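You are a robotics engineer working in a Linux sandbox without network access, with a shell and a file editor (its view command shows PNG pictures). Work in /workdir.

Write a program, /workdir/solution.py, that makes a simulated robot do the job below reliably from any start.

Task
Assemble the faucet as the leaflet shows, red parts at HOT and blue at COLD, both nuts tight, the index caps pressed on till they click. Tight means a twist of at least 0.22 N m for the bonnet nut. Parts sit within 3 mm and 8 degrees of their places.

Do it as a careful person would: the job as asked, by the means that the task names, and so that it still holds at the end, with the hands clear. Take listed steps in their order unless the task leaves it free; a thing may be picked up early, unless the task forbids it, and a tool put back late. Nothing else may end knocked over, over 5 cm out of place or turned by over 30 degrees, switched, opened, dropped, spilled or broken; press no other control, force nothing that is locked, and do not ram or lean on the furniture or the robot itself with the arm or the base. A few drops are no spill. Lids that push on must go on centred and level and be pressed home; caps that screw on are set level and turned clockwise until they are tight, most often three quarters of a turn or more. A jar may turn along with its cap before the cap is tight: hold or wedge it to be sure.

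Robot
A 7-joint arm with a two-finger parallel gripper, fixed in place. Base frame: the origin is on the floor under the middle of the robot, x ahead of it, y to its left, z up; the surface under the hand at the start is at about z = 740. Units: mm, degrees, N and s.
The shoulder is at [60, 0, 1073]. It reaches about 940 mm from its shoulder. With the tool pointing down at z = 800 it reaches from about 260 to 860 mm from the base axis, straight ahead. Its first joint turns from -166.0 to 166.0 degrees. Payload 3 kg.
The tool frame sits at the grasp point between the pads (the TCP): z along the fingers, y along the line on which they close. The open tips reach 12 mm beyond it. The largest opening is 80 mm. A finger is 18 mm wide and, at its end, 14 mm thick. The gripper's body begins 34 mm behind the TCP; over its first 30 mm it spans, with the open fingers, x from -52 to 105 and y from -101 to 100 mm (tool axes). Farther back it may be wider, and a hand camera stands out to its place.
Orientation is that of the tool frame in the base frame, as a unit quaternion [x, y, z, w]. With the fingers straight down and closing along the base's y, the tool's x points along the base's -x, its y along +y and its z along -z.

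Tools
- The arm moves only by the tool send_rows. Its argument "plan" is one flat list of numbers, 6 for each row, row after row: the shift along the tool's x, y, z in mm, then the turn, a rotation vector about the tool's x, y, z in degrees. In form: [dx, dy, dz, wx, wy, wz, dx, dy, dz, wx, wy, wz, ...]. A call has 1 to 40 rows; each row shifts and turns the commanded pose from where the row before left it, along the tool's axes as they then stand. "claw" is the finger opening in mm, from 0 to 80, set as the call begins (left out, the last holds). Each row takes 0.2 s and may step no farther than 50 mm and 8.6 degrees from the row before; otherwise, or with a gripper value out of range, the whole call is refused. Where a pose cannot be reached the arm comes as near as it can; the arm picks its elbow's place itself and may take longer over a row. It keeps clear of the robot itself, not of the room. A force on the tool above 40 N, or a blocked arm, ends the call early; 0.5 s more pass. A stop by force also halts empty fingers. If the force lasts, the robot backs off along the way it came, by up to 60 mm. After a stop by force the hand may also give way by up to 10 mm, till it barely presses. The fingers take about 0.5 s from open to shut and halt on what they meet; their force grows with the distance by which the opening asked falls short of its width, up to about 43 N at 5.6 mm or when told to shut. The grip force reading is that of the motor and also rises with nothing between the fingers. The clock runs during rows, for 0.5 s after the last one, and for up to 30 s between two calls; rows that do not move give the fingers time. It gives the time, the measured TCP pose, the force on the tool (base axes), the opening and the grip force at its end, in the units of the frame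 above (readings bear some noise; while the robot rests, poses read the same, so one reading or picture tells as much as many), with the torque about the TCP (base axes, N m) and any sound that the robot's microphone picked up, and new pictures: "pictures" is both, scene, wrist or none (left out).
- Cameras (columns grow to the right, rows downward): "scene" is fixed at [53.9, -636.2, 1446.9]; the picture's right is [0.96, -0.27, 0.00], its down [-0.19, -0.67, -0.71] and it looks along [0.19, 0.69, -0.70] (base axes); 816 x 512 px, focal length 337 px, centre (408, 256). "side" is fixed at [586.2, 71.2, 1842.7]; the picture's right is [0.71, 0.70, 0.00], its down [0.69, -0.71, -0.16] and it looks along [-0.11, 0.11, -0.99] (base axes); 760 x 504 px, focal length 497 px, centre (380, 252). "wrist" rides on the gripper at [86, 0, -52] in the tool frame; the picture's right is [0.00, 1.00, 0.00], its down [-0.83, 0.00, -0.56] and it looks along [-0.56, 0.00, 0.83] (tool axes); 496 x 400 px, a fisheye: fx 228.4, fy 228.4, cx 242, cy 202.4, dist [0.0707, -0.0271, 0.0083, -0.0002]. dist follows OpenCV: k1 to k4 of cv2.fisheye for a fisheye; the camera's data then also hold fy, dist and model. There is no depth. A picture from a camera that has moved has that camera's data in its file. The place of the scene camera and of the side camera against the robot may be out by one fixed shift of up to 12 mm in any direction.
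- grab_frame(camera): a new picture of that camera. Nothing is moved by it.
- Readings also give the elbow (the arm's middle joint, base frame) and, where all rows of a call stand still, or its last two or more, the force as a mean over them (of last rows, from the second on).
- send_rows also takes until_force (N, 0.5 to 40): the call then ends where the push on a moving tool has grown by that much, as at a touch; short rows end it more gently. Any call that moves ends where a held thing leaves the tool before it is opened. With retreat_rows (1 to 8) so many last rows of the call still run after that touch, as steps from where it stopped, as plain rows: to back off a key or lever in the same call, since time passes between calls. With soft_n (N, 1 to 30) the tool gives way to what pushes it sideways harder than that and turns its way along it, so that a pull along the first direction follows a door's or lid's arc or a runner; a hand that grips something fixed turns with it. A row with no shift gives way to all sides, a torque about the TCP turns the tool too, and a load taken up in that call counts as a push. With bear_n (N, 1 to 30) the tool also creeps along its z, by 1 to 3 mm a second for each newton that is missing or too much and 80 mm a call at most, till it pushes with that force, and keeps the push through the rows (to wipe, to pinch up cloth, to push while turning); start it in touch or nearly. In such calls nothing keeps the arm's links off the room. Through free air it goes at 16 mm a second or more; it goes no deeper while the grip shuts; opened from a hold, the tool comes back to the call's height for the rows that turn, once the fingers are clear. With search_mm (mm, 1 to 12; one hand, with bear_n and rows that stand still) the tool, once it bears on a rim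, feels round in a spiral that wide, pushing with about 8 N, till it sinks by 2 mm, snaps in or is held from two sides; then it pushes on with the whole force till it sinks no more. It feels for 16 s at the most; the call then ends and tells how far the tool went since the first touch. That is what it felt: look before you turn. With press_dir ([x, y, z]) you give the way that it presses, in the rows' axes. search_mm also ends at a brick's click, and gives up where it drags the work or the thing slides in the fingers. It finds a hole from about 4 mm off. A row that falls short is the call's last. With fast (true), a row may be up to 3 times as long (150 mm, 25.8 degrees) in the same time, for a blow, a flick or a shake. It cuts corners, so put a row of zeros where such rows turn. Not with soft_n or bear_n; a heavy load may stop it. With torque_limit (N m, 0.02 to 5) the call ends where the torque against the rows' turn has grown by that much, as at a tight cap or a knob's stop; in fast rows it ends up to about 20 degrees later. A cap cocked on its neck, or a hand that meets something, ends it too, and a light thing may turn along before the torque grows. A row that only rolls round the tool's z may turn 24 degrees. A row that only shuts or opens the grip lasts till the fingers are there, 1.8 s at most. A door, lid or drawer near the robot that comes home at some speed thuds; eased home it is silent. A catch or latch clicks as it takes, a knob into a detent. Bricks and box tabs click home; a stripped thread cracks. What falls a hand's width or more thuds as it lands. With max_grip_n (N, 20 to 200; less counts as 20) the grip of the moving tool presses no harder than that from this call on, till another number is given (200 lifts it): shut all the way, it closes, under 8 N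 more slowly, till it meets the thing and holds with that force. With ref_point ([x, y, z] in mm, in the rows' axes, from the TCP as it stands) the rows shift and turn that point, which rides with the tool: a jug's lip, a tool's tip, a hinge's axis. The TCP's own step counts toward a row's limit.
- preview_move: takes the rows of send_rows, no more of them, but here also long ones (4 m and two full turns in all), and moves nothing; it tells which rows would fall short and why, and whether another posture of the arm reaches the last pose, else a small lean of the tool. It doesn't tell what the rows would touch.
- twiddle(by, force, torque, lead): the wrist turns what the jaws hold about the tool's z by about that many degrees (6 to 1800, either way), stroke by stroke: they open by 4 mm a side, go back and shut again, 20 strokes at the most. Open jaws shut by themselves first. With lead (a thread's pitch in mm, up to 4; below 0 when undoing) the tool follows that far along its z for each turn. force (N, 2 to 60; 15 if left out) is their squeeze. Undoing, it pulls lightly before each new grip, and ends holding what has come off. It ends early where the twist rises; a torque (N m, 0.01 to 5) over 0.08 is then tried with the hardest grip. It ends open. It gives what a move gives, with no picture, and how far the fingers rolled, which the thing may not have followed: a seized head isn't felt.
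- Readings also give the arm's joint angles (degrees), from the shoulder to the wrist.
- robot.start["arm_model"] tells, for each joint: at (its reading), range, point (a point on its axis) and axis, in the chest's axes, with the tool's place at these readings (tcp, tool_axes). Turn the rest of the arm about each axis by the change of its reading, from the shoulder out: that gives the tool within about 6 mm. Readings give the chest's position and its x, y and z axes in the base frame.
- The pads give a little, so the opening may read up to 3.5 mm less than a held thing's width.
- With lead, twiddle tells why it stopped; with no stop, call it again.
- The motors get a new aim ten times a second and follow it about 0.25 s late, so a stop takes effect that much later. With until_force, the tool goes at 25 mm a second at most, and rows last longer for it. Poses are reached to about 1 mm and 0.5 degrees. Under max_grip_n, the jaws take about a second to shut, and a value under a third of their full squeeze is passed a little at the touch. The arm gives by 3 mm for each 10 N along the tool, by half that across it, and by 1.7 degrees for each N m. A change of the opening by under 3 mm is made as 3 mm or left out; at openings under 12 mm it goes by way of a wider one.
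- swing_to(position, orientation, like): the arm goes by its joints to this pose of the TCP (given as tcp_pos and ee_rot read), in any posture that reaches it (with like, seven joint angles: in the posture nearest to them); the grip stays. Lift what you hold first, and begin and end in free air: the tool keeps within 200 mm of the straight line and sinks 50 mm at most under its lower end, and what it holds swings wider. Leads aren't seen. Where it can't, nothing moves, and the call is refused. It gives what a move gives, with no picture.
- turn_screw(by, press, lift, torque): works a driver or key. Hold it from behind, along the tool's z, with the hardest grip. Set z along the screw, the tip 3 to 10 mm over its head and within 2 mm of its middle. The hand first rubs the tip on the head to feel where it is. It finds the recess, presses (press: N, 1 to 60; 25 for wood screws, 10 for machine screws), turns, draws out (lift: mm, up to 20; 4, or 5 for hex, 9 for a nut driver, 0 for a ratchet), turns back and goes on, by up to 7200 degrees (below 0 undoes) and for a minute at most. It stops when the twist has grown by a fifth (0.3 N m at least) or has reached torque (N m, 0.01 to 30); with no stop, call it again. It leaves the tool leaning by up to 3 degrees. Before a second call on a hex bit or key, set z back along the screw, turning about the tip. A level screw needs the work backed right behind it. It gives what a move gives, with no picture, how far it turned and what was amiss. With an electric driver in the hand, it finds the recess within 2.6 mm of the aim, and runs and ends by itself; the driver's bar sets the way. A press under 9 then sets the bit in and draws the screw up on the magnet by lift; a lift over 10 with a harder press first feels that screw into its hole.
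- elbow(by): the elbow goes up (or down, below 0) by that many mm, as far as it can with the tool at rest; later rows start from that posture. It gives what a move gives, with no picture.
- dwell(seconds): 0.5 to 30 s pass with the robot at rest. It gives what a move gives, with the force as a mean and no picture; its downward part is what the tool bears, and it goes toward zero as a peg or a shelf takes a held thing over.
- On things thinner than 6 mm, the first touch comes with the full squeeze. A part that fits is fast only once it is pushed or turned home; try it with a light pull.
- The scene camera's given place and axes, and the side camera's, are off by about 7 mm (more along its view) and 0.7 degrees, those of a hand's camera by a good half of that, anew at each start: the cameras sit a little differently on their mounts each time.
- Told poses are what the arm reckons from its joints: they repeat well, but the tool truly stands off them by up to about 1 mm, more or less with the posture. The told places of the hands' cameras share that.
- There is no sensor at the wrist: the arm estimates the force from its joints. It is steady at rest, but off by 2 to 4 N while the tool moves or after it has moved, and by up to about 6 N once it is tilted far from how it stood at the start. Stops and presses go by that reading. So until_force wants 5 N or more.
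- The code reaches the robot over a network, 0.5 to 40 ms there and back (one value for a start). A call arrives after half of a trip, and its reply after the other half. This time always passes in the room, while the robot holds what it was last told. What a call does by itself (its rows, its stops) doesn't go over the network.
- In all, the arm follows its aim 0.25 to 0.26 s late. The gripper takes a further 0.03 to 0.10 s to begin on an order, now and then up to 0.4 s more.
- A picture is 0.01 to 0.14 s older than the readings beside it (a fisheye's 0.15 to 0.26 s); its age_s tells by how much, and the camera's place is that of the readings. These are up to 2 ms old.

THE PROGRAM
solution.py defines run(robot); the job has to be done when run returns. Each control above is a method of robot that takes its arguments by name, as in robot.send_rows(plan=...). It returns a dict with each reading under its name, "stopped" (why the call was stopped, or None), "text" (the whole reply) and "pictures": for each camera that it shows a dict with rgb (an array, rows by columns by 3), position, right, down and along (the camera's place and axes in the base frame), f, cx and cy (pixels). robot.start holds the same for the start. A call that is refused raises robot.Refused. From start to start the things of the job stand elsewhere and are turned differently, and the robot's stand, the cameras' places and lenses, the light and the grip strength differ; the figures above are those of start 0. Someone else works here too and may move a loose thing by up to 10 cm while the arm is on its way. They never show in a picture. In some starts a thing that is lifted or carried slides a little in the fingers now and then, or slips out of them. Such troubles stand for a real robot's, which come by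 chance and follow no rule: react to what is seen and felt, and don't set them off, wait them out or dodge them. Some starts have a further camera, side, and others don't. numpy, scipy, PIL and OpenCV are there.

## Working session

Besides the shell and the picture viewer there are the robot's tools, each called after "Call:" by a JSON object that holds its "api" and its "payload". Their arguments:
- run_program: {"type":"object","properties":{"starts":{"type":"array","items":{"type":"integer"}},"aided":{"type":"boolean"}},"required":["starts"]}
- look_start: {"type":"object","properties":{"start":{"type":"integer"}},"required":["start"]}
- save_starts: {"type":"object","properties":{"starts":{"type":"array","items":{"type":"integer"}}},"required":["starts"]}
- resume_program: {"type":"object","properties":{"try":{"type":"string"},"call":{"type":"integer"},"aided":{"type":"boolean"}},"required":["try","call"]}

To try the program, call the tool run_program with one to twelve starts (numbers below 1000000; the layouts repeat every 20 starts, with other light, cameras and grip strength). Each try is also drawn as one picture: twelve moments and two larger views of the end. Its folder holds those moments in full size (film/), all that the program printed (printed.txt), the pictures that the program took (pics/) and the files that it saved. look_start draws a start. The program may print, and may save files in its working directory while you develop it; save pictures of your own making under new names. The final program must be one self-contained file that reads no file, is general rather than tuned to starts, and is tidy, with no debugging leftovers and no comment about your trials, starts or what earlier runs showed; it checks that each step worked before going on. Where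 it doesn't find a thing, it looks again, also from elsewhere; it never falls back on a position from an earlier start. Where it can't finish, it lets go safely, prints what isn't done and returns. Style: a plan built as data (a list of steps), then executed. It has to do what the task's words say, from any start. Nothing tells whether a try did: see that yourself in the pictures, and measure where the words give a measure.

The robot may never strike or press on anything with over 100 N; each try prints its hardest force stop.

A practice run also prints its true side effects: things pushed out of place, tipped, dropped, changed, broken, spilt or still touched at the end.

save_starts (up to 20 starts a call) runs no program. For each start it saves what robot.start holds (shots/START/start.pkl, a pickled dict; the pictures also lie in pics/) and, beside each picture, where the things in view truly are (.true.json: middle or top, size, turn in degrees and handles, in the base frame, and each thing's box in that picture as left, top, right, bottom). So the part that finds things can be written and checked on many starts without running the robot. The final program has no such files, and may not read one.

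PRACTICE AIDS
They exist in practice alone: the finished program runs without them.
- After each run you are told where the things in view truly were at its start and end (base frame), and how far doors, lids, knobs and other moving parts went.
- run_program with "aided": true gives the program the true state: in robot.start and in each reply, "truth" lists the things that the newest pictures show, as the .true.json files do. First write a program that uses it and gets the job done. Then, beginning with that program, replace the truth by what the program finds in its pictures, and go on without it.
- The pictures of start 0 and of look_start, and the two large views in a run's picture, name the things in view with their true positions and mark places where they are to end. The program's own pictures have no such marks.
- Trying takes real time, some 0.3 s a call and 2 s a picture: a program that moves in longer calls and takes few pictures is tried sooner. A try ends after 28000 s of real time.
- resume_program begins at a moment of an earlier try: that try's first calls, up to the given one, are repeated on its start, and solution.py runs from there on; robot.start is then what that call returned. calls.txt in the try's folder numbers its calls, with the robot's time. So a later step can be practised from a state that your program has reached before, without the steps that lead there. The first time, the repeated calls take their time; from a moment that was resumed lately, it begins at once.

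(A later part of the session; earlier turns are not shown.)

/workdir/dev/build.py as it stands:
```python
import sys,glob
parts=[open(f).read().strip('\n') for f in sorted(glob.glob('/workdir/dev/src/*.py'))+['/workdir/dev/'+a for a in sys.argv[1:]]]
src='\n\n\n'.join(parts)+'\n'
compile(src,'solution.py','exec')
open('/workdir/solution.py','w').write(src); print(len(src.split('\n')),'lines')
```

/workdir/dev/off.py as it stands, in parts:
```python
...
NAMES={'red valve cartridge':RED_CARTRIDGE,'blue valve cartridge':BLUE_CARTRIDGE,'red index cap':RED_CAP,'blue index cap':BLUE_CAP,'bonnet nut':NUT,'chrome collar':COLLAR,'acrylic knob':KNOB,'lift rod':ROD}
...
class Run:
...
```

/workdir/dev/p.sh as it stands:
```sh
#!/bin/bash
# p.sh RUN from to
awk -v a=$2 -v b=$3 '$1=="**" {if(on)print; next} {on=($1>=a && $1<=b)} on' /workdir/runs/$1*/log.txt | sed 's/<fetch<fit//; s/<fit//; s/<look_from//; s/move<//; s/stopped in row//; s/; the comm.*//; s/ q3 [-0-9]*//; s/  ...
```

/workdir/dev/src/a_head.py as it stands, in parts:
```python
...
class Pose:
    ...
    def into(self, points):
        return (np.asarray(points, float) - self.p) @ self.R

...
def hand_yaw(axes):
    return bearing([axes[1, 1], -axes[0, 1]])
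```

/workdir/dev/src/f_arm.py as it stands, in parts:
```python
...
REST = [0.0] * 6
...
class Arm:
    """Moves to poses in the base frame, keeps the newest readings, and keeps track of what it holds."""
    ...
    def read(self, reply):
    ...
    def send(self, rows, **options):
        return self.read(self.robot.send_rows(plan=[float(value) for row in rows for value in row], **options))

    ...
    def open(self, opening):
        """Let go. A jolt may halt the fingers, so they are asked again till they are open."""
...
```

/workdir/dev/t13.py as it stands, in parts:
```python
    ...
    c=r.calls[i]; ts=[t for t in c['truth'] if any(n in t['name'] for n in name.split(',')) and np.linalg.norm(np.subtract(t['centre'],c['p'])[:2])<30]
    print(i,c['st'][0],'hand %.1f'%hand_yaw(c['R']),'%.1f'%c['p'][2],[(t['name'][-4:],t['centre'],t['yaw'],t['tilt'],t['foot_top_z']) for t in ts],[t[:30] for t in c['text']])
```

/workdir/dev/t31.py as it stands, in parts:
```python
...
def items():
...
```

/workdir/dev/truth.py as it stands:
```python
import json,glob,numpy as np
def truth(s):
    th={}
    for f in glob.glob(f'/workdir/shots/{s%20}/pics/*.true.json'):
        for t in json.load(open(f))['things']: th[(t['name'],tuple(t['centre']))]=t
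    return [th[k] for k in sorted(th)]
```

Call:
{"api": "run_program", "payload": {"starts": [120,121,122,123,124,125,126,127,128,129], "aided": true}}

```text
start 120: the program ran to its end; ended at 774 s after 433 calls; force stops 0; side effects: none; picture: runs/027_start120/film.png
truly, at the start (base frame, mm): red valve cartridge middle [692.0, 267.0, 772.0], turned -142.0 degrees; chrome collar middle [480.0, 618.0, 753.0], turned -80.0 degrees; acrylic knob middle [661.0, -74.0, 757.0], turned -87.0 degrees; blue valve cartridge middle [466.0, 174.0, 772.0], turned -56.0 degrees; chrome collar middle [460.0, 418.0, 753.0], turned 21.0 degrees; acrylic knob middle [579.0, -104.0, 757.0], turned 176.0 degrees; lift rod middle [490.0, -150.0, 790.0], turned -113.0 degrees; bonnet nut middle [690.0, 557.0, 750.0], turned -34.0 degrees; red index cap middle [516.0, 32.0, 747.0], turned 158.0 degrees; bonnet nut middle [592.0, 425.0, 750.0], turned -142.0 degrees; blue index cap middle [463.0, 51.0, 747.0], turned 157.0 degrees
truly, at the end (base frame, mm): red valve cartridge middle [590.0, 242.0, 819.0], turned -162.0 degrees; chrome collar middle [589.0, 139.0, 800.0], turned -120.0 degrees; acrylic knob middle [590.0, 139.0, 832.0], turned 157.0 degrees; blue valve cartridge middle [590.0, 139.0, 819.0], turned -158.0 degrees; chrome collar middle [591.0, 242.0, 800.0], turned -6.0 degrees; acrylic knob middle [591.0, 242.0, 832.0], turned -155.0 degrees; lift rod middle [610.0, 191.0, 810.0], turned -82.0 degrees; bonnet nut middle [590.0, 139.0, 805.0], turned -167.0 degrees; red index cap middle [590.0, 242.0, 852.0], turned 177.0 degrees; bonnet nut middle [590.0, 241.0, 805.0], turned -172.0 degrees; blue index cap middle [590.0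, 139.0, 852.0], turned 167.0 degrees; leaflet middle [857.0, 108.0, 873.0], turned -86.0 degrees
[45] pick<fetch<fit [466.3 174.  834.8] stopped in row 3: the held thing left the tool
[45] fit the blue cartridge at COLD: the blue cartridge slipped out of the fingers
[143] fit the bonnet nut at COLD: the bonnet nut is no longer where it was
[258] look_from<insert<fit [660.4 -68.3 885.4] stopped in row 4: the held thing left the tool
[258] fit the knob at HOT: the knob slipped out of the fingers
[293] SLIDE move<travel<set_down held knob off [2.6 0.4 2.9] tilt 100/0 was [ 0.7 -0.1  0.8] 0
[308] fit the knob at COLD: the knob slid in the fingers
[310] SLIDE move<travel<set_down held knob off [-2.9 -0.2 -5.7] tilt 110/107 was [-3.5 -0.1 -5.6] 72
[319] fit the knob at COLD: the knob is no longer where it was
[330] fit the knob at COLD: the knob slid in the fingers and was put back
[334] fit the knob at COLD: the knob is no longer where it was
[347] SLIDE move<lower<set_down held knob off [-0.1  0.4  1. ] tilt 15/-5 was [0.5 0.3 0.8] -0

start 121: the program ran to its end; ended at 539 s after 293 calls; force stops 0; side effects: none; picture: runs/027_start121/film.png
truly, at the start (base frame, mm): red valve cartridge middle [662.0, 214.0, 772.0], turned 154.0 degrees; chrome collar middle [675.0, 132.0, 753.0], turned -161.0 degrees; acrylic knob middle [586.0, -390.0, 757.0], turned -171.0 degrees; blue valve cartridge middle [657.0, 254.0, 772.0], turned 70.0 degrees; chrome collar middle [463.0, 288.0, 753.0], turned 22.0 degrees; acrylic knob middle [649.0, -553.0, 757.0], turned -87.0 degrees; lift rod middle [487.0, -437.0, 790.0], turned -117.0 degrees; bonnet nut middle [567.0, 201.0, 750.0], turned -161.0 degrees; red index cap middle [463.0, -243.0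, 747.0], turned -110.0 degrees; bonnet nut middle [406.0, 55.0, 750.0], turned 32.0 degrees; blue index cap middle [383.0, -375.0, 747.0], turned 45.0 degrees; leaflet middle [771.0, -189.0, 873.0], turned -103.0 degrees
truly, at the end (base frame, mm): red valve cartridge middle [590.0, -59.0, 819.0], turned 124.0 degrees; chrome collar middle [591.0, -58.0, 800.0], turned 179.0 degrees; acrylic knob middle [591.0, -59.0, 832.0], turned -151.0 degrees; blue valve cartridge middle [590.0, -160.0, 819.0], turned 30.0 degrees; chrome collar middle [591.0, -161.0, 800.0], turned -28.0 degrees; acrylic knob middle [591.0, -161.0, 832.0], turned 13.0 degrees; lift rod middle [609.0, -110.0, 810.0], turned -36.0 degrees; red index cap middle [590.0, -59.0, 852.0], turned -90.0 degrees; bonnet nut middle [590.0, -59.0, 805.0], turned -5.0 degrees; blue index cap middle [590.0, -160.0, 852.0], turned 73.0 degrees; leaflet middle [772.0, -191.0, 873.0], turned -102.0 degrees
[46] feel_down<insert<fit [ 590.7 -160.9  837.3] search: [-0.2, 0.7, -12.1]|stopped in row 2: it sank and bears again, or is held from two 
[260] feel_down<insert<fit [ 590.  -160.5  863.8] search: [-1.2, 0.7, -3.7]|stopped in row 2: it sank and bears again, or is held from two s

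start 122: the program ran to its end; ended at 710 s after 385 calls; force stops 1, the hardest at 40 N; side effects: none; picture: runs/027_start122/film.png
truly, at the start (base frame, mm): red valve cartridge middle [162.0, 696.0, 772.0], turned 138.0 degrees; chrome collar middle [254.0, 515.0, 753.0], turned -17.0 degrees; acrylic knob middle [478.0, 547.0, 757.0], turned -10.0 degrees; blue valve cartridge middle [1.0, 624.0, 772.0], turned 133.0 degrees; chrome collar middle [266.0, 339.0, 753.0], turned 169.0 degrees; acrylic knob middle [550.0, 429.0, 757.0], turned 85.0 degrees; lift rod middle [520.0, 127.0, 790.0], turned -29.0 degrees; bonnet nut middle [300.0, 787.0, 750.0], turned -69.0 degrees; red index cap middle [493.0, 329.0, 747.0], turned 57.0 degrees; bonnet nut middle [413.0, 638.0, 750.0], turned 112.0 degrees; blue index cap middle [307.0, 392.0, 747.0], turned -85.0 degrees; rod block middle [519.0, 126.0, 755.0], turned -29.0 degrees
truly, at the end (base frame, mm): red valve cartridge middle [353.0, 552.0, 819.0], turned 118.0 degrees; chrome collar middle [353.0, 552.0, 800.0], turned 93.0 degrees; acrylic knob middle [353.0, 553.0, 832.0], turned -100.0 degrees; blue valve cartridge middle [425.0, 481.0, 819.0], turned 93.0 degrees; chrome collar middle [426.0, 480.0, 800.0], turned -180.0 degrees; acrylic knob middle [425.0, 481.0, 832.0], turned 94.0 degrees; lift rod middle [402.0, 531.0, 811.0], turned 2.0 degrees; bonnet nut middle [425.0, 480.0, 805.0], turned -51.0 degrees; red index cap middle [353.0, 552.0, 852.0], turned 77.0 degrees; bonnet nut middle [353.0, 552.0, 805.0], turned -166.0 degrees; blue index cap middle [425.0, 481.0, 853.0], turned -85.0 degrees; leaflet middle [621.0, 663.0, 873.0], turned -41.0 degrees
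[146] open<tighten [425.1 479.9 819.4] stopped in row 1: the force on the tool passed its limit at 40 N (the readings are from af
[186] fit the collar at COLD: the collar is no longer where it was
[233] fit the knob at HOT: there is no room to grip the knob
[347] feel_down<insert<fit [424.8 479.9 863.6] search: [-0.9, -0.5, -3.5]|stopped in row 2: it sank and bears again, or is held from two

start 123: the program ran to its end; ended at 577 s after 324 calls; force stops 0; side effects: none; picture: runs/027_start123/film.png
truly, at the start (base frame, mm): red valve cartridge middle [720.0, 337.0, 772.0], turned 168.0 degrees; chrome collar middle [532.0, 441.0, 753.0], turned -144.0 degrees; acrylic knob middle [567.0, 45.0, 757.0], turned 9.0 degrees; blue valve cartridge middle [587.0, 318.0, 772.0], turned 22.0 degrees; chrome collar middle [660.0, 247.0, 753.0], turned 159.0 degrees; acrylic knob middle [550.0, -264.0, 757.0], turned -22.0 degrees; lift rod middle [626.0, -132.0, 790.0], turned -81.0 degrees; bonnet nut middle [746.0, 452.0, 750.0], turned 30.0 degrees; red index cap middle [557.0, -176.0, 747.0], turned -73.0 degrees; bonnet nut middle [902.0, 251.0, 750.0], turned -91.0 degrees; blue index cap middle [744.0, -143.0, 747.0], turned 80.0 degrees; rod block middle [624.0, -131.0, 755.0], turned -81.0 degrees
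truly, at the end (base frame, mm): red valve cartridge middle [690.0, 141.0, 819.0], turned 148.0 degrees; chrome collar middle [690.0, 38.0, 800.0], turned 175.0 degrees; acrylic knob middle [690.0, 141.0, 832.0], turned 90.0 degrees; blue valve cartridge middle [689.0, 39.0, 819.0], turned -8.0 degrees; chrome collar middle [691.0, 142.0, 800.0], turned 148.0 degrees; acrylic knob middle [690.0, 39.0, 832.0], turned 18.0 degrees; lift rod middle [709.0, 89.0, 810.0], turned -60.0 degrees; bonnet nut middle [690.0, 39.0, 805.0], turned 20.0 degrees; red index cap middle [691.0, 142.0, 853.0], turned -43.0 degrees; bonnet nut middle [690.0, 141.0, 805.0], turned 172.0 degrees; blue index cap middle [689.0, 39.0, 853.0], turned 111.0 degrees; rod block middle [625.0, -132.0, 755.0], turned -80.0 degrees; leaflet middle [903.0, -9.0, 873.0], turned -93.0 degrees
[292] feel_down<insert<fit [688.6  37.3 864.7] search: [-0.8, -0.8, -3.4]|stopped in row 2: it sank and bears again, or is held from two

start 124: the program ran to its end; ended at 506 s after 294 calls; force stops 0; side effects: none; picture: runs/027_start124/film.png
truly, at the start (base frame, mm): red valve cartridge middle [640.0, 279.0, 772.0], turned 28.0 degrees; chrome collar middle [681.0, 209.0, 753.0], turned -132.0 degrees; acrylic knob middle [591.0, 20.0, 757.0], turned 59.0 degrees; blue valve cartridge middle [894.0, 308.0, 772.0], turned 81.0 degrees; chrome collar middle [571.0, 138.0, 753.0], turned 115.0 degrees; acrylic knob middle [674.0, -179.0, 757.0], turned -24.0 degrees; lift rod middle [739.0, -352.0, 790.0], turned -115.0 degrees; bonnet nut middle [678.0, 356.0, 750.0], turned -40.0 degrees; red index cap middle [590.0, -147.0, 747.0], turned -50.0 degrees; bonnet nut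 middle [769.0, 289.0, 750.0], turned 9.0 degrees; blue index cap middle [625.0, -59.0, 747.0], turned 98.0 degrees
truly, at the end (base frame, mm): red valve cartridge middle [741.0, 91.0, 819.0], turned 10.0 degrees; chrome collar middle [740.0, 90.0, 800.0], turned -143.0 degrees; acrylic knob middle [741.0, 91.0, 832.0], turned -11.0 degrees; blue valve cartridge middle [740.0, -11.0, 819.0], turned -20.0 degrees; chrome collar middle [740.0, -11.0, 800.0], turned 95.0 degrees; acrylic knob middle [741.0, -11.0, 832.0], turned -14.0 degrees; lift rod middle [759.0, 39.0, 810.0], turned -54.0 degrees; bonnet nut middle [740.0, -11.0, 805.0], turned -89.0 degrees; red index cap middle [741.0, 91.0, 852.0], turned -29.0 degrees; bonnet nut middle [740.0, 91.0, 805.0], turned -20.0 degrees; blue index cap middle [740.0, -11.0, 852.0], turned 108.0 degrees

start 125: the program ran to its end; ended at 480 s after 275 calls; force stops 0; side effects: none; picture: runs/027_start125/film.png
truly, at the start (base frame, mm): red valve cartridge middle [119.0, 687.0, 772.0], turned 78.0 degrees; chrome collar middle [-75.0, 642.0, 753.0], turned 14.0 degrees; acrylic knob middle [477.0, 312.0, 757.0], turned 55.0 degrees; blue valve cartridge middle [243.0, 421.0, 772.0], turned -146.0 degrees; chrome collar middle [347.0, 341.0, 753.0], turned -2.0 degrees; acrylic knob middle [627.0, 367.0, 757.0], turned 178.0 degrees; lift rod middle [531.0, 120.0, 790.0], turned -28.0 degrees; bonnet nut middle [99.0, 593.0, 750.0], turned 120.0 degrees; red index cap middle [521.0, 243.0, 747.0], turned -53.0 degrees; bonnet nut middle [234.0, 665.0, 750.0], turned 106.0 degrees; blue index cap middle [325.0, 240.0, 747.0], turned -117.0 degrees
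truly, at the end (base frame, mm): red valve cartridge middle [317.0, 517.0, 819.0], turned 59.0 degrees; chrome collar middle [389.0, 444.0, 800.0], turned -35.0 degrees; acrylic knob middle [318.0, 517.0, 832.0], turned 96.0 degrees; blue valve cartridge middle [390.0, 445.0, 819.0], turned -165.0 degrees; chrome collar middle [317.0, 516.0, 800.0], turned 39.0 degrees; acrylic knob middle [390.0, 445.0, 832.0], turned -163.0 degrees; lift rod middle [366.0, 496.0, 810.0], turned 42.0 degrees; bonnet nut middle [390.0, 445.0, 805.0], turned 59.0 degrees; red index cap middle [317.0, 517.0, 852.0], turned -22.0 degrees; bonnet nut middle [317.0, 517.0, 805.0], turned 88.0 degrees; blue index cap middle [390.0, 445.0, 853.0], turned -106.0 degrees; leaflet middle [467.0, 698.0, 873.0], turned -47.0 degrees

start 126: the program ran to its end; ended at 555 s after 318 calls; force stops 0; side effects: none; picture: runs/027_start126/film.png
truly, at the start (base frame, mm): red valve cartridge middle [207.0, 546.0, 772.0], turned 147.0 degrees; chrome collar middle [176.0, 667.0, 753.0], turned -122.0 degrees; acrylic knob middle [488.0, 244.0, 757.0], turned -23.0 degrees; blue valve cartridge middle [-23.0, 810.0, 772.0], turned -157.0 degrees; chrome collar middle [301.0, 414.0, 753.0], turned 74.0 degrees; acrylic knob middle [238.0, 491.0, 757.0], turned -171.0 degrees; lift rod middle [510.0, 339.0, 790.0], turned -75.0 degrees; bonnet nut middle [139.0, 812.0, 750.0], turned -153.0 degrees; red index cap middle [446.0, 286.0, 747.0], turned -53.0 degrees; bonnet nut middle [218.0, 800.0, 750.0], turned 128.0 degrees; blue index cap middle [443.0, 413.0, 747.0], turned -129.0 degrees; rod block middle [508.0, 339.0, 755.0], turned -75.0 degrees
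truly, at the end (base frame, mm): red valve cartridge middle [318.0, 658.0, 819.0], turned 137.0 degrees; chrome collar middle [319.0, 658.0, 800.0], turned -132.0 degrees; acrylic knob middle [390.0, 586.0, 832.0], turned 17.0 degrees; blue valve cartridge middle [390.0, 586.0, 819.0], turned 173.0 degrees; chrome collar middle [390.0, 586.0, 800.0], turned 75.0 degrees; acrylic knob middle [318.0, 658.0, 832.0], turned 139.0 degrees; lift rod middle [366.0, 634.0, 810.0], turned -55.0 degrees; bonnet nut middle [390.0, 586.0, 805.0], turned 147.0 degrees; red index cap middle [318.0, 659.0, 853.0], turned -3.0 degrees; bonnet nut middle [317.0, 658.0, 805.0], turned 57.0 degrees; blue index cap middle [390.0, 586.0, 853.0], turned -109.0 degrees; rod block middle [508.0, 339.0, 755.0], turned -75.0 degrees; leaflet middle [493.0, 766.0, 873.0], turned -47.0 degrees
[312] feel_down<insert<fit [367.6 635.5 849. ] search: [1.4, -1.1, -26.7]|stopped in row 2: it sank and bears again, or is held from two

start 127: the program ran to its end; ended at 527 s after 296 calls; force stops 0; side effects: none; picture: runs/027_start127/film.png
truly, at the start (base frame, mm): red valve cartridge middle [542.0, 660.0, 772.0], turned -96.0 degrees; chrome collar middle [297.0, 434.0, 753.0], turned -173.0 degrees; acrylic knob middle [512.0, 175.0, 757.0], turned -11.0 degrees; blue valve cartridge middle [403.0, 333.0, 772.0], turned -17.0 degrees; chrome collar middle [427.0, 413.0, 753.0], turned 166.0 degrees; acrylic knob middle [664.0, 204.0, 757.0], turned -163.0 degrees; lift rod middle [714.0, -28.0, 790.0], turned -28.0 degrees; bonnet nut middle [420.0, 506.0, 750.0], turned -147.0 degrees; red index cap middle [695.0, 96.0, 747.0], turned 97.0 degrees; bonnet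 nut middle [520.0, 576.0, 750.0], turned -143.0 degrees; blue index cap middle [604.0, 104.0, 747.0], turned -4.0 degrees
truly, at the end (base frame, mm): red valve cartridge middle [530.0, 376.0, 819.0], turned -145.0 degrees; chrome collar middle [601.0, 303.0, 800.0], turned 157.0 degrees; acrylic knob middle [602.0, 303.0, 832.0], turned -20.0 degrees; blue valve cartridge middle [601.0, 304.0, 819.0], turned -37.0 degrees; chrome collar middle [530.0, 375.0, 800.0], turned 156.0 degrees; acrylic knob middle [530.0, 375.0, 832.0], turned -153.0 degrees; lift rod middle [579.0, 355.0, 810.0], turned 32.0 degrees; bonnet nut middle [530.0, 375.0, 805.0], turned -177.0 degrees; red index cap middle [530.0, 376.0, 853.0], turned 127.0 degrees; bonnet nut middle [602.0, 303.0, 805.0], turned -83.0 degrees; blue index cap middle [602.0, 304.0, 853.0], turned 16.0 degrees; leaflet middle [775.0, 411.0, 873.0], turned -39.0 degrees

start 128: the program ran to its end; ended at 474 s after 278 calls; force stops 0; side effects: none; picture: runs/027_start128/film.png
truly, at the start (base frame, mm): red valve cartridge middle [52.0, 628.0, 772.0], turned 115.0 degrees; chrome collar middle [116.0, 465.0, 753.0], turned -132.0 degrees; acrylic knob middle [520.0, 401.0, 757.0], turned 52.0 degrees; blue valve cartridge middle [236.0, 656.0, 772.0], turned 151.0 degrees; chrome collar middle [196.0, 428.0, 753.0], turned 132.0 degrees; acrylic knob middle [561.0, 185.0, 757.0], turned -136.0 degrees; lift rod middle [469.0, 268.0, 790.0], turned -13.0 degrees; bonnet nut middle [155.0, 636.0, 750.0], turned 4.0 degrees; red index cap middle [425.0, 139.0, 747.0], turned 18.0 degrees; bonnet nut middle [171.0, 555.0, 750.0], turned 28.0 degrees; blue index cap middle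 [348.0, 296.0, 747.0], turned 1.0 degrees; leaflet middle [516.0, 694.0, 873.0], turned -41.0 degrees; rod block middle [468.0, 267.0, 755.0], turned -13.0 degrees
truly, at the end (base frame, mm): red valve cartridge middle [318.0, 517.0, 819.0], turned 85.0 degrees; chrome collar middle [391.0, 445.0, 800.0], turned -162.0 degrees; acrylic knob middle [318.0, 517.0, 832.0], turned 71.0 degrees; chrome collar middle [318.0, 517.0, 800.0], turned 122.0 degrees; acrylic knob middle [390.0, 445.0, 832.0], turned -106.0 degrees; lift rod middle [368.0, 496.0, 811.0], turned 8.0 degrees; bonnet nut middle [390.0, 445.0, 805.0], turned -45.0 degrees; red index cap middle [318.0, 517.0, 852.0], turned 44.0 degrees; bonnet nut middle [317.0, 517.0, 805.0], turned -11.0 degrees; blue index cap middle [390.0, 445.0, 853.0], turned 12.0 degrees; leaflet middle [516.0, 694.0, 873.0], turned -41.0 degrees; rod block middle [469.0, 267.0, 755.0], turned -13.0 degrees

start 129: the program ran to its end; ended at 533 s after 293 calls; force stops 0; side effects: none; picture: runs/027_start129/film.png
truly, at the start (base frame, mm): red valve cartridge middle [321.0, 637.0, 772.0], turned -74.0 degrees; chrome collar middle [116.0, 572.0, 753.0], turned 128.0 degrees; acrylic knob middle [323.0, 286.0, 757.0], turned 24.0 degrees; blue valve cartridge middle [250.0, 659.0, 772.0], turned -99.0 degrees; chrome collar middle [146.0, 434.0, 753.0], turned -170.0 degrees; acrylic knob middle [494.0, 415.0, 757.0], turned -80.0 degrees; lift rod middle [627.0, 238.0, 790.0], turned -58.0 degrees; bonnet nut middle [203.0, 752.0, 750.0], turned -23.0 degrees; red index cap middle [507.0, 142.0, 747.0], turned -49.0 degrees; bonnet nut middle [196.0, 629.0, 750.0], turned 127.0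 degrees; blue index cap middle [474.0, 324.0, 747.0], turned -7.0 degrees
truly, at the end (base frame, mm): red valve cartridge middle [317.0, 517.0, 819.0], turned -75.0 degrees; chrome collar middle [389.0, 445.0, 800.0], turned 98.0 degrees; acrylic knob middle [389.0, 445.0, 832.0], turned 24.0 degrees; blue valve cartridge middle [390.0, 445.0, 819.0], turned -119.0 degrees; chrome collar middle [317.0, 517.0, 800.0], turned 170.0 degrees; acrylic knob middle [318.0, 517.0, 832.0], turned -100.0 degrees; lift rod middle [369.0, 496.0, 810.0], turned -18.0 degrees; bonnet nut middle [390.0, 445.0, 805.0], turned -70.0 degrees; red index cap middle [318.0, 517.0, 853.0], turned 1.0 degrees; bonnet nut middle [317.0, 517.0, 805.0], turned 94.0 degrees; blue index cap middle [390.0, 445.0, 853.0], turned 2.0 degrees; leaflet middle [530.0, 682.0, 873.0], turned -39.0 degrees
[238] feel_down<insert<fit [317.7 517.  864.6] search: [-0.4, -0.6, -3.4]|stopped in row 2: it sank and bears again, or is held from two
```

```bash
cd /workdir/dev; cat t24.py; python t24.py 027 | cut -c1-250; cat > chk.py <<'E'
from off import *
Z={'cartridge':819,'nut':805,'collar':800,'knob':832,'cap':852,'rod':810.5}
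for n in sorted(glob.glob('/workdir/runs/'+sys.argv[1]+'*')):
    r=Run(n); last={}
    for c in r.calls[-25:]:
        for t in c['truth'] or []:
            if t['name'] in NAMES:
                y=r.frame.into(t['centre']); last[t['name'],int(np.sign(round(y[1]/30)))]=(y,t)
    bad=[(k,y.round(1),t['tilt']) for k,(y,t) in last.items() if t['tilt']>2 or abs(y[2]+765-Z[k[0].split()[-1]])>1.1 or np.hypot(y[0]-19.3*(k[1]==0),y[1]-51*k[1])>2.2]
    print(n[-12:],len(last),bad)
E
python chk.py 027
```

```text
from off import *
import sys
for n in sorted(glob.glob('/workdir/runs/%s_*'%sys.argv[1])):
    r=Run(n); out=[]; prev=None; tot=0; L=[]
    g=[l for l in open(n+'/log.txt') if 'grip<tighten' in l]
    grip=g[0].split(' o ')[1].split()[0] if g else ''
    for i,c in enumerate(r.calls):
        if 'tighten' in c['st'] and c['st'][0] in('move',) and c['opening']<38 and c['truth']:
            ts=[t for t in c['truth'] if t['name']=='bonnet nut']; 
            t=min(ts,key=lambda t:np.linalg.norm((t['centre']-c['p'])[:2]))
            t0=min([t for t in r.calls[i-1]['truth'] if t['name']=='bonnet nut'],key=lambda t:np.linalg.norm((t['centre']-c['p'])[:2]))
            d=(t0['yaw']-t['yaw']+30)%360-30
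            hand=(hand_yaw(r.calls[i-1]['R'])-hand_yaw(c['R'])+30)%360-30
            L.append('%.0f/%.0f%s'%(d,hand,'T' if any('torque grew' in e for e in c['text']) else '')); tot+=d; z=t['centre'][2]
        elif 'tighten' not in c['st'] and L:
            print(n[-2:],grip,'tot %.0f z %.1f'%(tot,z),*L[4:]); L=[]; tot=0
20  tot 1099 z 805.0 210/210 48/53T 0/24T 2/115T
20  tot 1098 z 805.0 210/210 47/210 0/42T 0/13T 0/10T
21  tot 1099 z 805.0 211/210 45/61T 2/4T 0/8T
21  tot 1103 z 805.0 210/210 56/118T 1/90T 0/1T
22  tot 1101 z 805.0 210/210 47/49T 5/23T 0/28T
22  tot 1098 z 805.0 209/211 46/47T 2/24T 0/23T
23  tot 1102 z 805.0 210/210 54/54T 1/32T 0/2T
23  tot 1097 z 805.0 210/210 40/41T 7/17T 1/20T
24  tot 1101 z 805.0 211/210 47/61T 2/3T 0/4T
24  tot 1101 z 805.0 210/210 49/64T 1/3T 0/6T
25  tot 1088 z 805.0 209/210 35/35T 11/18T -7/1T
25  tot 1104 z 805.0 209/210 55/56T 3/0T 0/1T
26  tot 1099 z 805.0 210/210 48/46T 0/17T 0/19T
26  tot 1098 z 805.0 210/210 43/42T 5/8T 0/12T
27  tot 1100 z 805.0 210/210 40/42T 7/165T 1/167T
27  tot 1100 z 805.0 210/210 54/117T 2/210 0/60T 0/2T
28  tot 1098 z 805.0 210/210 121/210 1/81T 0/22T 0/22T
28  tot 1095 z 805.0 210/210 43/46T 1/17T 0/18T
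29  tot 1102 z 805.0 210/210 46/210 3/211 1/210 0/210 0/10T 1/8T 0/9T
29  tot 1096 z 805.0 211/211 40/41T 4/10T 0/43T
027_start120 12 [(('lift rod', -1), array([ -98.6, -340.3,   70. ]), 1), (('lift rod', 0), array([19.6,  0.9, 45. ]), 3)]
027_start121 12 [(('lift rod', -1), array([-103.6, -327.7,   71. ]), 2)]
027_start122 12 [(('lift rod', -1), array([-182.5, -368.5,   70. ]), 2), (('lift rod', 0), array([19. ,  1.3, 46. ]), 3)]
027_start123 12 [(('lift rod', -1), array([ -61.6, -221.8,   70. ]), 1)]
027_start124 12 [(('lift rod', -1), array([  -1.3, -393.9,   71. ]), 1)]
027_start125 12 [(('lift rod', -1), array([-131.1, -381.2,   71. ]), 2), (('lift rod', 0), array([19.5,  0.8, 45. ]), 4)]
027_start126 12 [(('lift rod', -1), array([ -89.7, -311.3,   70. ]), 2), (('lift rod', 0), array([17.4, -1. , 45. ]), 3)]
027_start127 12 [(('lift rod', -1), array([-154.2, -364.9,   70. ]), 2), (('lift rod', 0), array([20.6,  2. , 45. ]), 4)]
027_start128 12 [(('lift rod', -1), array([ -68.3, -232.7,   70. ]), 2), (('lift rod', 0), array([20.8,  0.7, 46. ]), 3)]
027_start129 12 [(('lift rod', -1), array([  22.3, -364.9,   70. ]), 1), (('lift rod', 0), array([21.4, -0. , 45. ]), 4)]
```

```bash
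cd /workdir/dev; ./p.sh 027_start120 252 362 230 | grep -v "^[0-9]* [0-9.]* look<"
```

```text
253 483.7 lower<come_down<pick [661.7 -73. 761.5] tw 67 ln 0 o 60.8/0 F [0.2 1.2 2.2] Tz -0.08 
254 485.1 shut<take<pick [661.5 -73.1 761.5] tw 67 ln 0 o 49.6/23 F [1.1 1.7 1.7] Tz -0.12 
255 486.2 lift<pick [661. -73.6 806.6] tw 67 ln 0 o 49.6/23 F [ 0.2 1.7 -0.6] Tz -0.30 held knob off [ 0. -0.2 0.1] tilt 0/-0 
257 489.6 open<read<travel<insert [660.4 -68.3 885.4] tw 67 ln 0 o 61.6/0 F [0.6 0.8 0.5] Tz -0.08 
258 488.1 travel<insert [660.4 -68.3 885.4] tw 67 ln 0 o 0.0/18 F [0.6 0.8 0.5] Tz -0.13 held knob off [-60. -70.3 114.9] tilt 151/151 4: the held thing left the tool
** fit the knob at HOT: the knob slipped out of the fingers
259 490.6 travel<look_at<measure<find [692.2 9.6 873.6] tw 69 ln 0 o 61.6/0 F [-0.7 1.4 1.1] Tz -0.23 
261 495.2 travel<survey<find [ 506.6 487.7 1021. ] tw -48 ln 0 o 61.6/0 F [ 0. -0.2 -0.2] Tz -0.16 
263 498.6 travel<survey<find [ 506.2 188.4 1021. ] tw -23 ln 0 o 61.6/0 F [-0.1 2.9 0. ] Tz -0.18 
265 502.0 travel<survey<find [ 505.3 -112.4 1020.9] tw 14 ln 0 o 61.6/0 F [0.1 2. 0.7] Tz -0.20 
267 505.5 travel<look_at<measure<find [636.1 -41.5 873.4] tw 54 ln 0 o 61.6/0 F [ 2. 1.5 -0.3] Tz -0.22 
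269 508.7 travel<come_down<pick [ 580. -103.4 805.7] tw 71 ln 0 o 61.6/0 F [1.3 1.5 0.3] Tz -0.17 
271 512.2 lower<come_down<pick [ 580.1 -103.8 761.8] tw 71 ln 0 o 61.6/0 F [ 1.7 -0.1 2.3] Tz -0.09 
272 513.5 shut<take<pick [ 580.1 -103.5 761.7] tw 71 ln 0 o 50.4/23 F [1.7 0.5 2.1] Tz -0.10 
273 514.6 lift<pick [ 579.3 -103.3 806.5] tw 71 ln 0 o 50.4/23 F [-0.6 1.3 0.1] Tz -0.28 held knob off [ 0.1 -0.1 -0.2] tilt 0/-0 
275 518.2 travel<insert [590.3 242.4 888.7] tw 65 ln 0 o 50.4/23 F [1.6 1. 0.6] Tz -0.19 held knob off [-0.2 0.3 0. ] tilt 0/-0 
277 519.7 insert [590.5 241.4 882.7] tw 66 ln 0 o 50.4/23 F [1.6 0.7 0.9] Tz -0.20 held knob off [-0.2 0.5 0. ] tilt 0/-0 
278 525.1 lower<insert [590.8 242.2 836.8] tw 66 ln 0 o 50.4/23 F [1.1 4.2 5.1] Tz -0.15 held knob off [-0.4 -0.2 0.1] tilt 0/-0 
279 526.6 open<let_go [590.8 242.3 836.8] tw 66 ln 0 o 61.6/0 F [1. 2.9 1.9] Tz -0.14 
280 527.7 let_go [590.6 241.5 884.6] tw 66 ln 0 o 61.6/0 F [0.3 2.1 0.8] Tz -0.24 
282 530.5 travel<look_at<measure<find [761.4 19.7 872.7] tw 79 ln 0 o 61.6/0 F [0.5 1.1 1.8] Tz -0.17 
284 533.3 travel<look_at<look_round<measure<find [ 731.2 -105.9 873.1] tw 79 ln 0 o 61.6/0 F [0.2 1.6 1.4] Tz -0.24 
286 536.4 travel<look_at<look_round<measure<find [699. -65.3 873.7] tw 6 ln 0 o 61.6/0 F [1.4 0.4 0.9] Tz -0.27 
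288 545.4 travel<come_down<pick [739.4 -62.9 805.7] tw 165 ln 45 o 61.6/0 F [0. 1. 1.9] Tz -0.09 
290 549.1 lower<come_down<pick [739.9 -62.3 762.1] tw 165 ln 45 o 61.6/0 F [0.7 2.1 0.4] Tz -0.17 
291 550.4 shut<take<pick [739.8 -62.1 762. ] tw 165 ln 45 o 50.0/23 F [1. 2. 0.7] Tz -0.18 
292 551.6 lift<pick [739.5 -62.5 806.1] tw 165 ln 45 o 50.0/23 F [ 1.5 2.8 -0.8] Tz -0.33 held knob off [ 0.7 -0.1 0.8] tilt 180/0 
293 556.6 travel<set_down [639. -74.8 800.4] tw 77 ln 35 o 49.2/20 F [-0.2 0.7 0.1] Tz -0.22 held knob off [2.6 0.4 2.9] tilt 100/0 
294 560.2 lower<set_down [639.2 -74.2 775.6] tw 77 ln 35 o 49.2/20 F [-0.3 2.2 0.4] Tz -0.10 held knob off [2.4 0.7 3.3] tilt 100/0 15: touch
295 561.8 open<let_go<set_down [639.2 -74.1 775.6] tw 77 ln 35 o 61.2/0 F [ 0.3 2.5 -0.5] Tz -0.10 
296 563.2 let_go<set_down [639.1 -74. 854.7] tw 77 ln 35 o 61.2/0 F [0. 0.7 1. ] Tz -0.05 
297 564.8 travel<look_at<measure<find [658.7 12.6 874. ] tw 79 ln 0 o 61.2/0 F [-0.2 2.1 1.2] Tz -0.20 
299 567.2 travel<look_at<measure<find [659.3 1.9 873.7] tw 80 ln 0 o 61.2/0 F [0.9 2.6 1.6] Tz -0.19 
301 570.5 travel<come_down<pick [638.6 -82. 805.5] tw 78 ln 0 o 61.2/0 F [-0.6 2.7 0.7] Tz -0.18 
303 574.0 lower<come_down<pick [638.2 -82.2 761.3] tw 78 ln 0 o 61.2/0 F [0.4 3.6 1.1] Tz -0.25 
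304 575.3 shut<take<pick [638.4 -81.8 761.6] tw 78 ln 0 o 50.4/23 F [1. 3. 1.3] Tz -0.25 
305 576.4 lift<pick [638. -82.1 806.9] tw 78 ln 0 o 50.4/24 F [-1.1 1.7 0.9] Tz -0.26 held knob off [-2.6 0.7 -7.7] tilt 90/90 
307 579.6 travel<insert [590.5 140.5 888.4] tw 75 ln 0 o 50.4/23 F [ 0.8 1.1 -0.3] Tz -0.19 held knob off [-3.1 0.5 -7.2] tilt 90/90 
** fit the knob at COLD: the knob slid in the fingers
309 581.9 lift [590.9 139.7 958.1] tw 75 ln 1 o 50.4/22 F [ 0. 1.6 -0.1] Tz -0.26 held knob off [-3.5 -0.1 -5.6] tilt 90/72 
310 584.2 travel<set_down [641. -28.1 791.7] tw 73 ln 20 o 50.4/22 F [2.4 1.5 2.2] Tz -0.26 held knob off [-2.9 -0.2 -5.7] tilt 110/107 
311 587.5 lower<set_down [640.3 -27.3 766.7] tw 73 ln 20 o 50.4/22 F [1.3 0.7 1.5] Tz -0.13 held knob off [-3. 0.1 -5.7] tilt 110/107 14: touch
312 588.8 open<let_go<set_down [640.4 -27.3 766.8] tw 73 ln 20 o 61.6/0 F [1.8 0.8 1.4] Tz -0.14 
313 590.4 let_go<set_down [640.4 -27.5 854.9] tw 73 ln 20 o 61.6/0 F [ 0.8 0.9 -0.2] Tz -0.30 
314 591.6 travel<look_at<measure<find [657.4 53.1 874. ] tw 75 ln 0 o 61.6/0 F [-0.7 1.3 1.4] Tz -0.26 
316 594.0 travel<look_at<measure<find [657.8 47.2 873.5] tw 75 ln 0 o 61.6/0 F [-0.3 2. -0.3] Tz -0.22 
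318 597.3 travel<come_down<pick [636.5 -37.9 806.2] tw 74 ln 0 o 61.6/0 F [0.2 1.4 1.6] Tz -0.17 
** fit the knob at COLD: the knob is no longer where it was
320 600.5 travel<look_at<measure<find [655. 43.8 873.8] tw 76 ln 0 o 61.6/0 F [0.5 2.5 0.4] Tz -0.16 
322 604.5 travel<come_down<pick [638.4 -35.9 805.7] tw 73 ln 0 o 61.6/0 F [0.7 0.9 1.1] Tz -0.12 
324 608.0 lower<come_down<pick [638. -35.9 762.2] tw 73 ln 0 o 61.6/0 F [ 1.2 0.9 -0.1] Tz -0.06 
325 609.3 shut<take<pick [638. -35.9 762.2] tw 73 ln 0 o 50.4/23 F [-0.7 1.2 2.6] Tz -0.04 
326 610.4 lift<pick [637.3 -35.8 806.6] tw 73 ln 0 o 50.4/23 F [1.9 1.2 1. ] Tz -0.23 held knob off [-0.1 0.2 -7.6] tilt 90/90 
328 616.3 lower<pick [638. -35.9 762.4] tw 73 ln 0 o 50.4/23 F [0.7 0.1 3. ] Tz -0.13 held knob off [-0.2 0.6 -6.1] tilt 90/66 
329 617.6 open<let_go<pick [637.9 -36. 760.5] tw 73 ln 0 o 61.6/0 F [-0.4 0.4 1.7] Tz -0.17 
330 618.9 let_go<pick [637.2 -36.4 834.5] tw 73 ln 0 o 61.6/0 F [0.8 1.8 0. ] Tz -0.24 
** fit the knob at COLD: the knob slid in the fingers and was put back
331 620.4 travel<look_at<measure<find [655.1 45.7 873.4] tw 76 ln 0 o 61.6/0 F [0.9 0.3 1. ] Tz -0.20 
333 623.6 travel<come_down<pick [632.6 -36.5 805. ] tw 74 ln 0 o 61.6/0 F [-1.3 2.5 0.6] Tz -0.11 
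** fit the knob at COLD: the knob is no longer where it was
335 626.0 travel<look_at<measure<find [650. 46.3 873.4] tw 76 ln 0 o 61.6/0 F [0.8 1.2 0.1] Tz -0.27 
337 629.7 travel<look_at<look_round<measure<find [624.3 -78.3 873.6] tw 78 ln 0 o 61.6/0 F [0.3 2.7 0.6] Tz -0.20 
339 633.4 travel<look_at<look_round<measure<find [593.4 -46. 873.4] tw 15 ln 0 o 61.6/0 F [0.8 2.2 1.3] Tz -0.18 
341 640.3 travel<come_down<pick [638.4 -31.9 822.4] tw 75 ln 35 o 61.6/0 F [1. 1.4 1.7] Tz -0.28 
343 644.4 lower<come_down<pick [638.5 -32.2 770.9] tw 75 ln 35 o 61.6/0 F [0.4 1.6 1.3] Tz -0.09 
344 645.9 shut<take<pick [638.5 -32.2 770.8] tw 75 ln 35 o 51.2/23 F [0.9 2.6 2.3] Tz -0.13 
345 647.0 lift<pick [638. -32.9 815.4] tw 76 ln 35 o 51.2/23 F [0.1 1.1 1.8] Tz -0.26 held knob off [0.2 0.6 1.1] tilt 90/0 
346 650.6 travel<set_down [640.3 -34. 799.4] tw 93 ln 35 o 51.2/23 F [-0.1 -0.7 0.5] Tz -0.08 held knob off [0.5 0.3 0.8] tilt 20/-0 
347 654.8 lower<set_down [640.4 -33.6 770.2] tw 93 ln 35 o 51.2/23 F [ 0.7 0.1 -0.3] Tz -0.09 held knob off [-0.1 0.4 1. ] tilt 15/-5 18: touch
348 656.1 open<let_go<set_down [640.5 -33.8 770.7] tw 93 ln 35 o 61.2/0 F [-0.7 1.3 1.6] Tz -0.17 
349 657.6 let_go<set_down [640. -33.4 855.6] tw 93 ln 35 o 61.2/0 F [0.8 0.6 1.1] Tz -0.10 
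350 659.4 travel<look_at<measure<find [642.4 56.5 874.1] tw 85 ln 0 o 61.2/0 F [-0.1 1. 1.3] Tz -0.19 
352 662.8 travel<come_down<pick [637.1 -28.9 806.2] tw 83 ln 0 o 61.2/0 F [0.5 2.2 1.3] Tz -0.17 
354 666.2 lower<come_down<pick [637. -28.9 762.3] tw 83 ln 0 o 61.2/0 F [0.8 2.2 0.6] Tz -0.22 
355 667.6 shut<take<pick [636.5 -29. 762.1] tw 83 ln 0 o 50.0/23 F [ 0. 4. -0.2] Tz -0.24 
356 668.7 lift<pick [636.2 -28.9 807.3] tw 83 ln 0 o 50.0/23 F [0.6 1.2 0.2] Tz -0.29 held knob off [0.5 0.2 0.2] tilt 0/-0 
358 671.5 travel<insert [590.2 138.9 890. ] tw 75 ln 0 o 50.0/23 F [-0.2 0.9 0.2] Tz -0.16 held knob off [ 0.3 0.2 -0.1] tilt 0/-0 
360 673.0 insert [590.5 138.5 883.7] tw 76 ln 0 o 50.0/23 F [1.2 1.6 0.6] Tz -0.16 held knob off [0.9 0.5 0.6] tilt 0/-0 
361 678.5 lower<insert [590.5 138.8 836.9] tw 75 ln 0 o 50.0/23 F [-0.2 -0.2 0.7] Tz -0.09 held knob off [ 0.2 0.5 -0.2] tilt 0/-0 
362 679.9 open<let_go [590.5 138.9 836. ] tw 75 ln 0 o 60.8/0 F [-0.7 1.4 0. ] Tz -0.06 
```

```bash
cd /workdir/dev; cat > t34.py <<'E'
from off import *
r=Run(sys.argv[1]); L=open(r.dir+'/log.txt').read().split('\n')
a,b=int(sys.argv[2]),int(sys.argv[3])
for i in range(a,b):
    c=r.calls[i]; ts=[t for t in c['truth'] or [] if t['name']=='bonnet nut']
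    t=min(ts,key=lambda t:np.linalg.norm((t['centre']-c['p'])[:2])) if ts else {}
    l=[x for x in L if x.startswith('%d '%i)][0]
    print(l.replace('<fit','').replace('<tighten','')[:170],'| nut',t.get('yaw'),t.get('centre'),'hand %.1f'%hand_yaw(c['R']))
E
grep -n "tighten" /workdir/runs/027_start125/log.txt | awk '{print $1}' | cut -d: -f2 | tr '\n' ' '; python t34.py 027_start125 76 104
```

```text
63 64 65 66 67 68 69 70 71 72 73 74 75 76 77 78 79 80 81 82 83 84 85 86 87 88 89 90 91 92 93 94 95 96 97 113 114 115 116 117 118 119 120 121 122 123 124 125 126 127 128 129 130 131 132 133 134 135 136 137 138 139 140 141 142 143 144 145 146 147 76 137.1 open [317.7 518.  819. ] tw -41 ln 0 o 46.9/0 F [-0.5  1.   1.4] Tz 0.02 q3 -15   | nut -174.0 [317.0, 517.0, 807.0] hand 22.8
77 139.8 move [315.9 517.5 819.3] tw 170 ln 0 o 46.9/0 F [-1.4  1.   0.1] Tz 0.08 q3 26   | nut -174.0 [317.0, 517.0, 807.0] hand -126.3
78 141.3 shut [316.5 517.4 819.3] tw 170 ln 0 o 35.0/38 F [ 0.6 -1.   0.4] Tz 0.11 q3 26   | nut -174.0 [317.0, 517.0, 807.0] hand -126.5
79 146.0 move [317.6 518.  818.2] tw -41 ln 0 o 35.0/38 F [ 5.   5.3 -0.3] Tz 0.02 q3 -15   | nut -24.0 [317.0, 517.0, 806.0] hand 23.0
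80 147.8 open [317.6 518.  818.2] tw -41 ln 0 o 46.9/0 F [-0.3  1.2 -0.7] Tz -0.08 q3 -15   | nut -25.0 [317.0, 517.0, 806.0] hand 23.0
81 150.5 move [315.8 518.2 819.9] tw 170 ln 0 o 46.9/0 F [-0.5  0.3  0.5] Tz -0.15 q3 25   | nut -25.0 [317.0, 517.0, 806.0] hand -126.2
82 151.8 shut [316.8 517.6 819.5] tw 170 ln 0 o 35.0/38 F [ 0.7 -2.2  0.6] Tz -0.08 q3 25   | nut -24.0 [317.0, 517.0, 806.0] hand -126.6
83 158.9 move [317.3 517.9 818.7] tw -40 ln 0 o 35.0/38 F [-0.4  4.1  0.6] Tz 0.22 q3 -15   | nut 127.0 [317.0, 517.0, 805.0] hand 23.2
84 160.2 open [316.5 517.6 819.6] tw -40 ln 0 o 46.9/0 F [-1.7  1.3  0.6] Tz 0.16 q3 -15   | nut 126.0 [317.0, 517.0, 805.0] hand 23.2
85 162.9 move [317.  517.7 819.1] tw 170 ln 0 o 46.9/0 F [-0.5  1.8 -0.6] Tz -0.18 q3 26   | nut 126.0 [317.0, 517.0, 805.0] hand -126.3
86 164.3 shut [316.9 517.6 819.3] tw 170 ln 0 o 35.0/38 F [ 2.1  1.2 -0.8] Tz -0.24 q3 26   | nut 127.0 [317.0, 517.0, 805.0] hand -126.5
87 165.9 move [316.8 517.8 819.2] tw 135 ln 0 o 35.0/38 F [-1.1  1.   0.4] Tz 0.08 q3 18  stopped in row 4: the torque grew by the amount asked | nut 92.0 [317.0, 517.0, 805.0] hand -161.5
88 167.2 open [316.8 517.8 819.1] tw 135 ln 0 o 46.9/0 F [-0.9  0.6  0.2] Tz 0.10 q3 19   | nut 92.0 [317.0, 517.0, 805.0] hand -161.0
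89 168.2 move [317.1 517.8 820.2] tw 171 ln 0 o 46.9/0 F [ 0.2 -0.5  1.9] Tz -0.08 q3 26   | nut 92.0 [317.0, 517.0, 805.0] hand -125.6
90 169.5 shut [317.  517.5 819.5] tw 171 ln 0 o 35.4/38 F [ 0.2 -0.6  1.7] Tz -0.04 q3 26   | nut 92.0 [317.0, 517.0, 805.0] hand -125.9
91 170.6 move [316.8 517.5 819.5] tw 152 ln 0 o 35.0/38 F [-0.9  0.3  0.8] Tz -0.04 q3 22  stopped in row 4: the torque grew by the amount asked | nut 81.0 [317.0, 517.0, 805.0] hand -144.1
92 171.9 open [316.8 517.5 819.4] tw 153 ln 0 o 46.9/0 F [-0.5  0.5  0.9] Tz 0.13 q3 22   | nut 81.0 [317.0, 517.0, 805.0] hand -143.5
93 172.6 move [316.6 517.6 819.6] tw 171 ln 0 o 46.9/0 F [-1.   0.9 -0.7] Tz 0.07 q3 26   | nut 81.0 [317.0, 517.0, 805.0] hand -125.5
94 173.9 shut [316.9 517.4 819.6] tw 171 ln 0 o 35.9/38 F [-1.   1.  -0.7] Tz -0.04 q3 26   | nut 81.0 [317.0, 517.0, 805.0] hand -125.6
95 174.8 move [316.9 517.4 819.5] tw 170 ln 0 o 35.9/37 F [-2.1 -0.3 -1. ] Tz -0.04 q3 26  stopped in row 2: the torque grew by the amount asked | nut 88.0 [317.0, 517.0, 805.0] hand -126.7
96 176.1 open [316.9 517.4 819.5] tw 170 ln 0 o 46.7/0 F [-1.9 -0.3 -1.4] Tz -0.07 q3 26   | nut 88.0 [317.0, 517.0, 805.0] hand -126.7
97 177.0 move [316.6 517.3 885. ] tw 170 ln 0 o 46.7/0 F [-0.1  0.4  0.3] Tz 0.14 q3 31   | nut 88.0 [317.0, 517.0, 805.0] hand -126.7
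98 179.0 move<travel<look_from<look_at<measure<find<fetch [ 11.6 589.6 880.2] tw 85 ln 0 o 46.7/0 F [-0.2  0.5  0.5] Tz -0.06 q3 27   | nut 120.0 [99.0, 593.0, 750.0] hand 179.7
99 179.7 look<look_from<look_at<measure<find<fetch [ 11.9 589.4 880.4] tw 85 ln 0 o 46.7/0 F [-0.4  0.5  0.8] Tz -0.09 q3 28   | nut 120.0 [99.0, 593.0, 750.0] hand -180.0
100 181.7 move<travel<look_from<come_down<pick<fetch [ 98.3 594.  791.6] tw 84 ln 0 o 46.7/0 F [-1.   0.6  0.4] Tz 0.00 q3 19   | nut 120.0 [99.0, 593.0, 750.0] hand 170.0
101 182.4 look<look_from<come_down<pick<fetch [ 98.4 593.6 791.5] tw 84 ln 0 o 46.7/0 F [-1.1  0.4  0.8] Tz -0.03 q3 19   | nut 120.0 [99.0, 593.0, 750.0] hand 170.0
102 184.6 move<lower<come_down<pick<fetch [ 98.4 593.4 764.3] tw 84 ln 0 o 46.7/0 F [-1.   0.9  0.4] Tz 0.06 q3 17   | nut 120.0 [99.0, 593.0, 750.0] hand 170.0
103 185.9 shut<take<pick<fetch [ 98.4 593.3 764.2] tw 84 ln 0 o 35.2/38 F [-0.9  0.8  0.4] Tz 0.06 q3 17   | nut 120.0 [99.0, 593.0, 750.0] hand 170.0
```

```bash
cd /workdir/dev; sed -n 80,92p ../runs/027_start125/calls.txt | cut -c1-150; cat > y1.py <<'E'
def run(robot):
    np.set_printoptions(suppress=True, precision=2, linewidth=200)
    arm=Arm(robot)
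    def show(tag,r):
        ts=[t for t in r['truth'] if t['name']=='bonnet nut']; t=min(ts,key=lambda t:np.linalg.norm((t['centre']-arm.pose.p)[:2]))
        print(tag,'hand %.1f nut %.0f Tz %.3f o %.1f/%.0f'%(hand_yaw(arm.pose.R),t['yaw'],r['wrist_torque'][2],r['opening'],r['grasp_force']),r['stopped'] or '')
    r=arm.send([REST]*3,claw=0,max_grip_n=200); print(r['text']); show('shut',r)
    show('go',arm.send([[0,0,0,0,0,5]]*3))
    for i in range(22): show(i,arm.send([[0,0,0,0,0,2],REST]))
    for i in range(3): show('rest',arm.send([REST]*2))
    show('open',arm.send([REST]*3,claw=47))
    for i in range(3): show('rest',arm.send([REST]*2))
    show('shut',arm.send([REST]*3,claw=0))
    for i in range(14): show(-i,arm.send([[0,0,0,0,0,-2],REST]))
E
python build.py y1.py
```

```text
80 147.8 s send_rows
81 150.5 s send_rows
82 151.8 s send_rows
83 158.9 s send_rows
84 160.2 s send_rows
85 162.9 s send_rows
86 164.3 s send_rows
87 165.9 s send_rows
88 167.2 s send_rows
89 168.2 s send_rows
90 169.5 s send_rows
91 170.6 s send_rows
92 171.9 s send_rows
1341 lines
```

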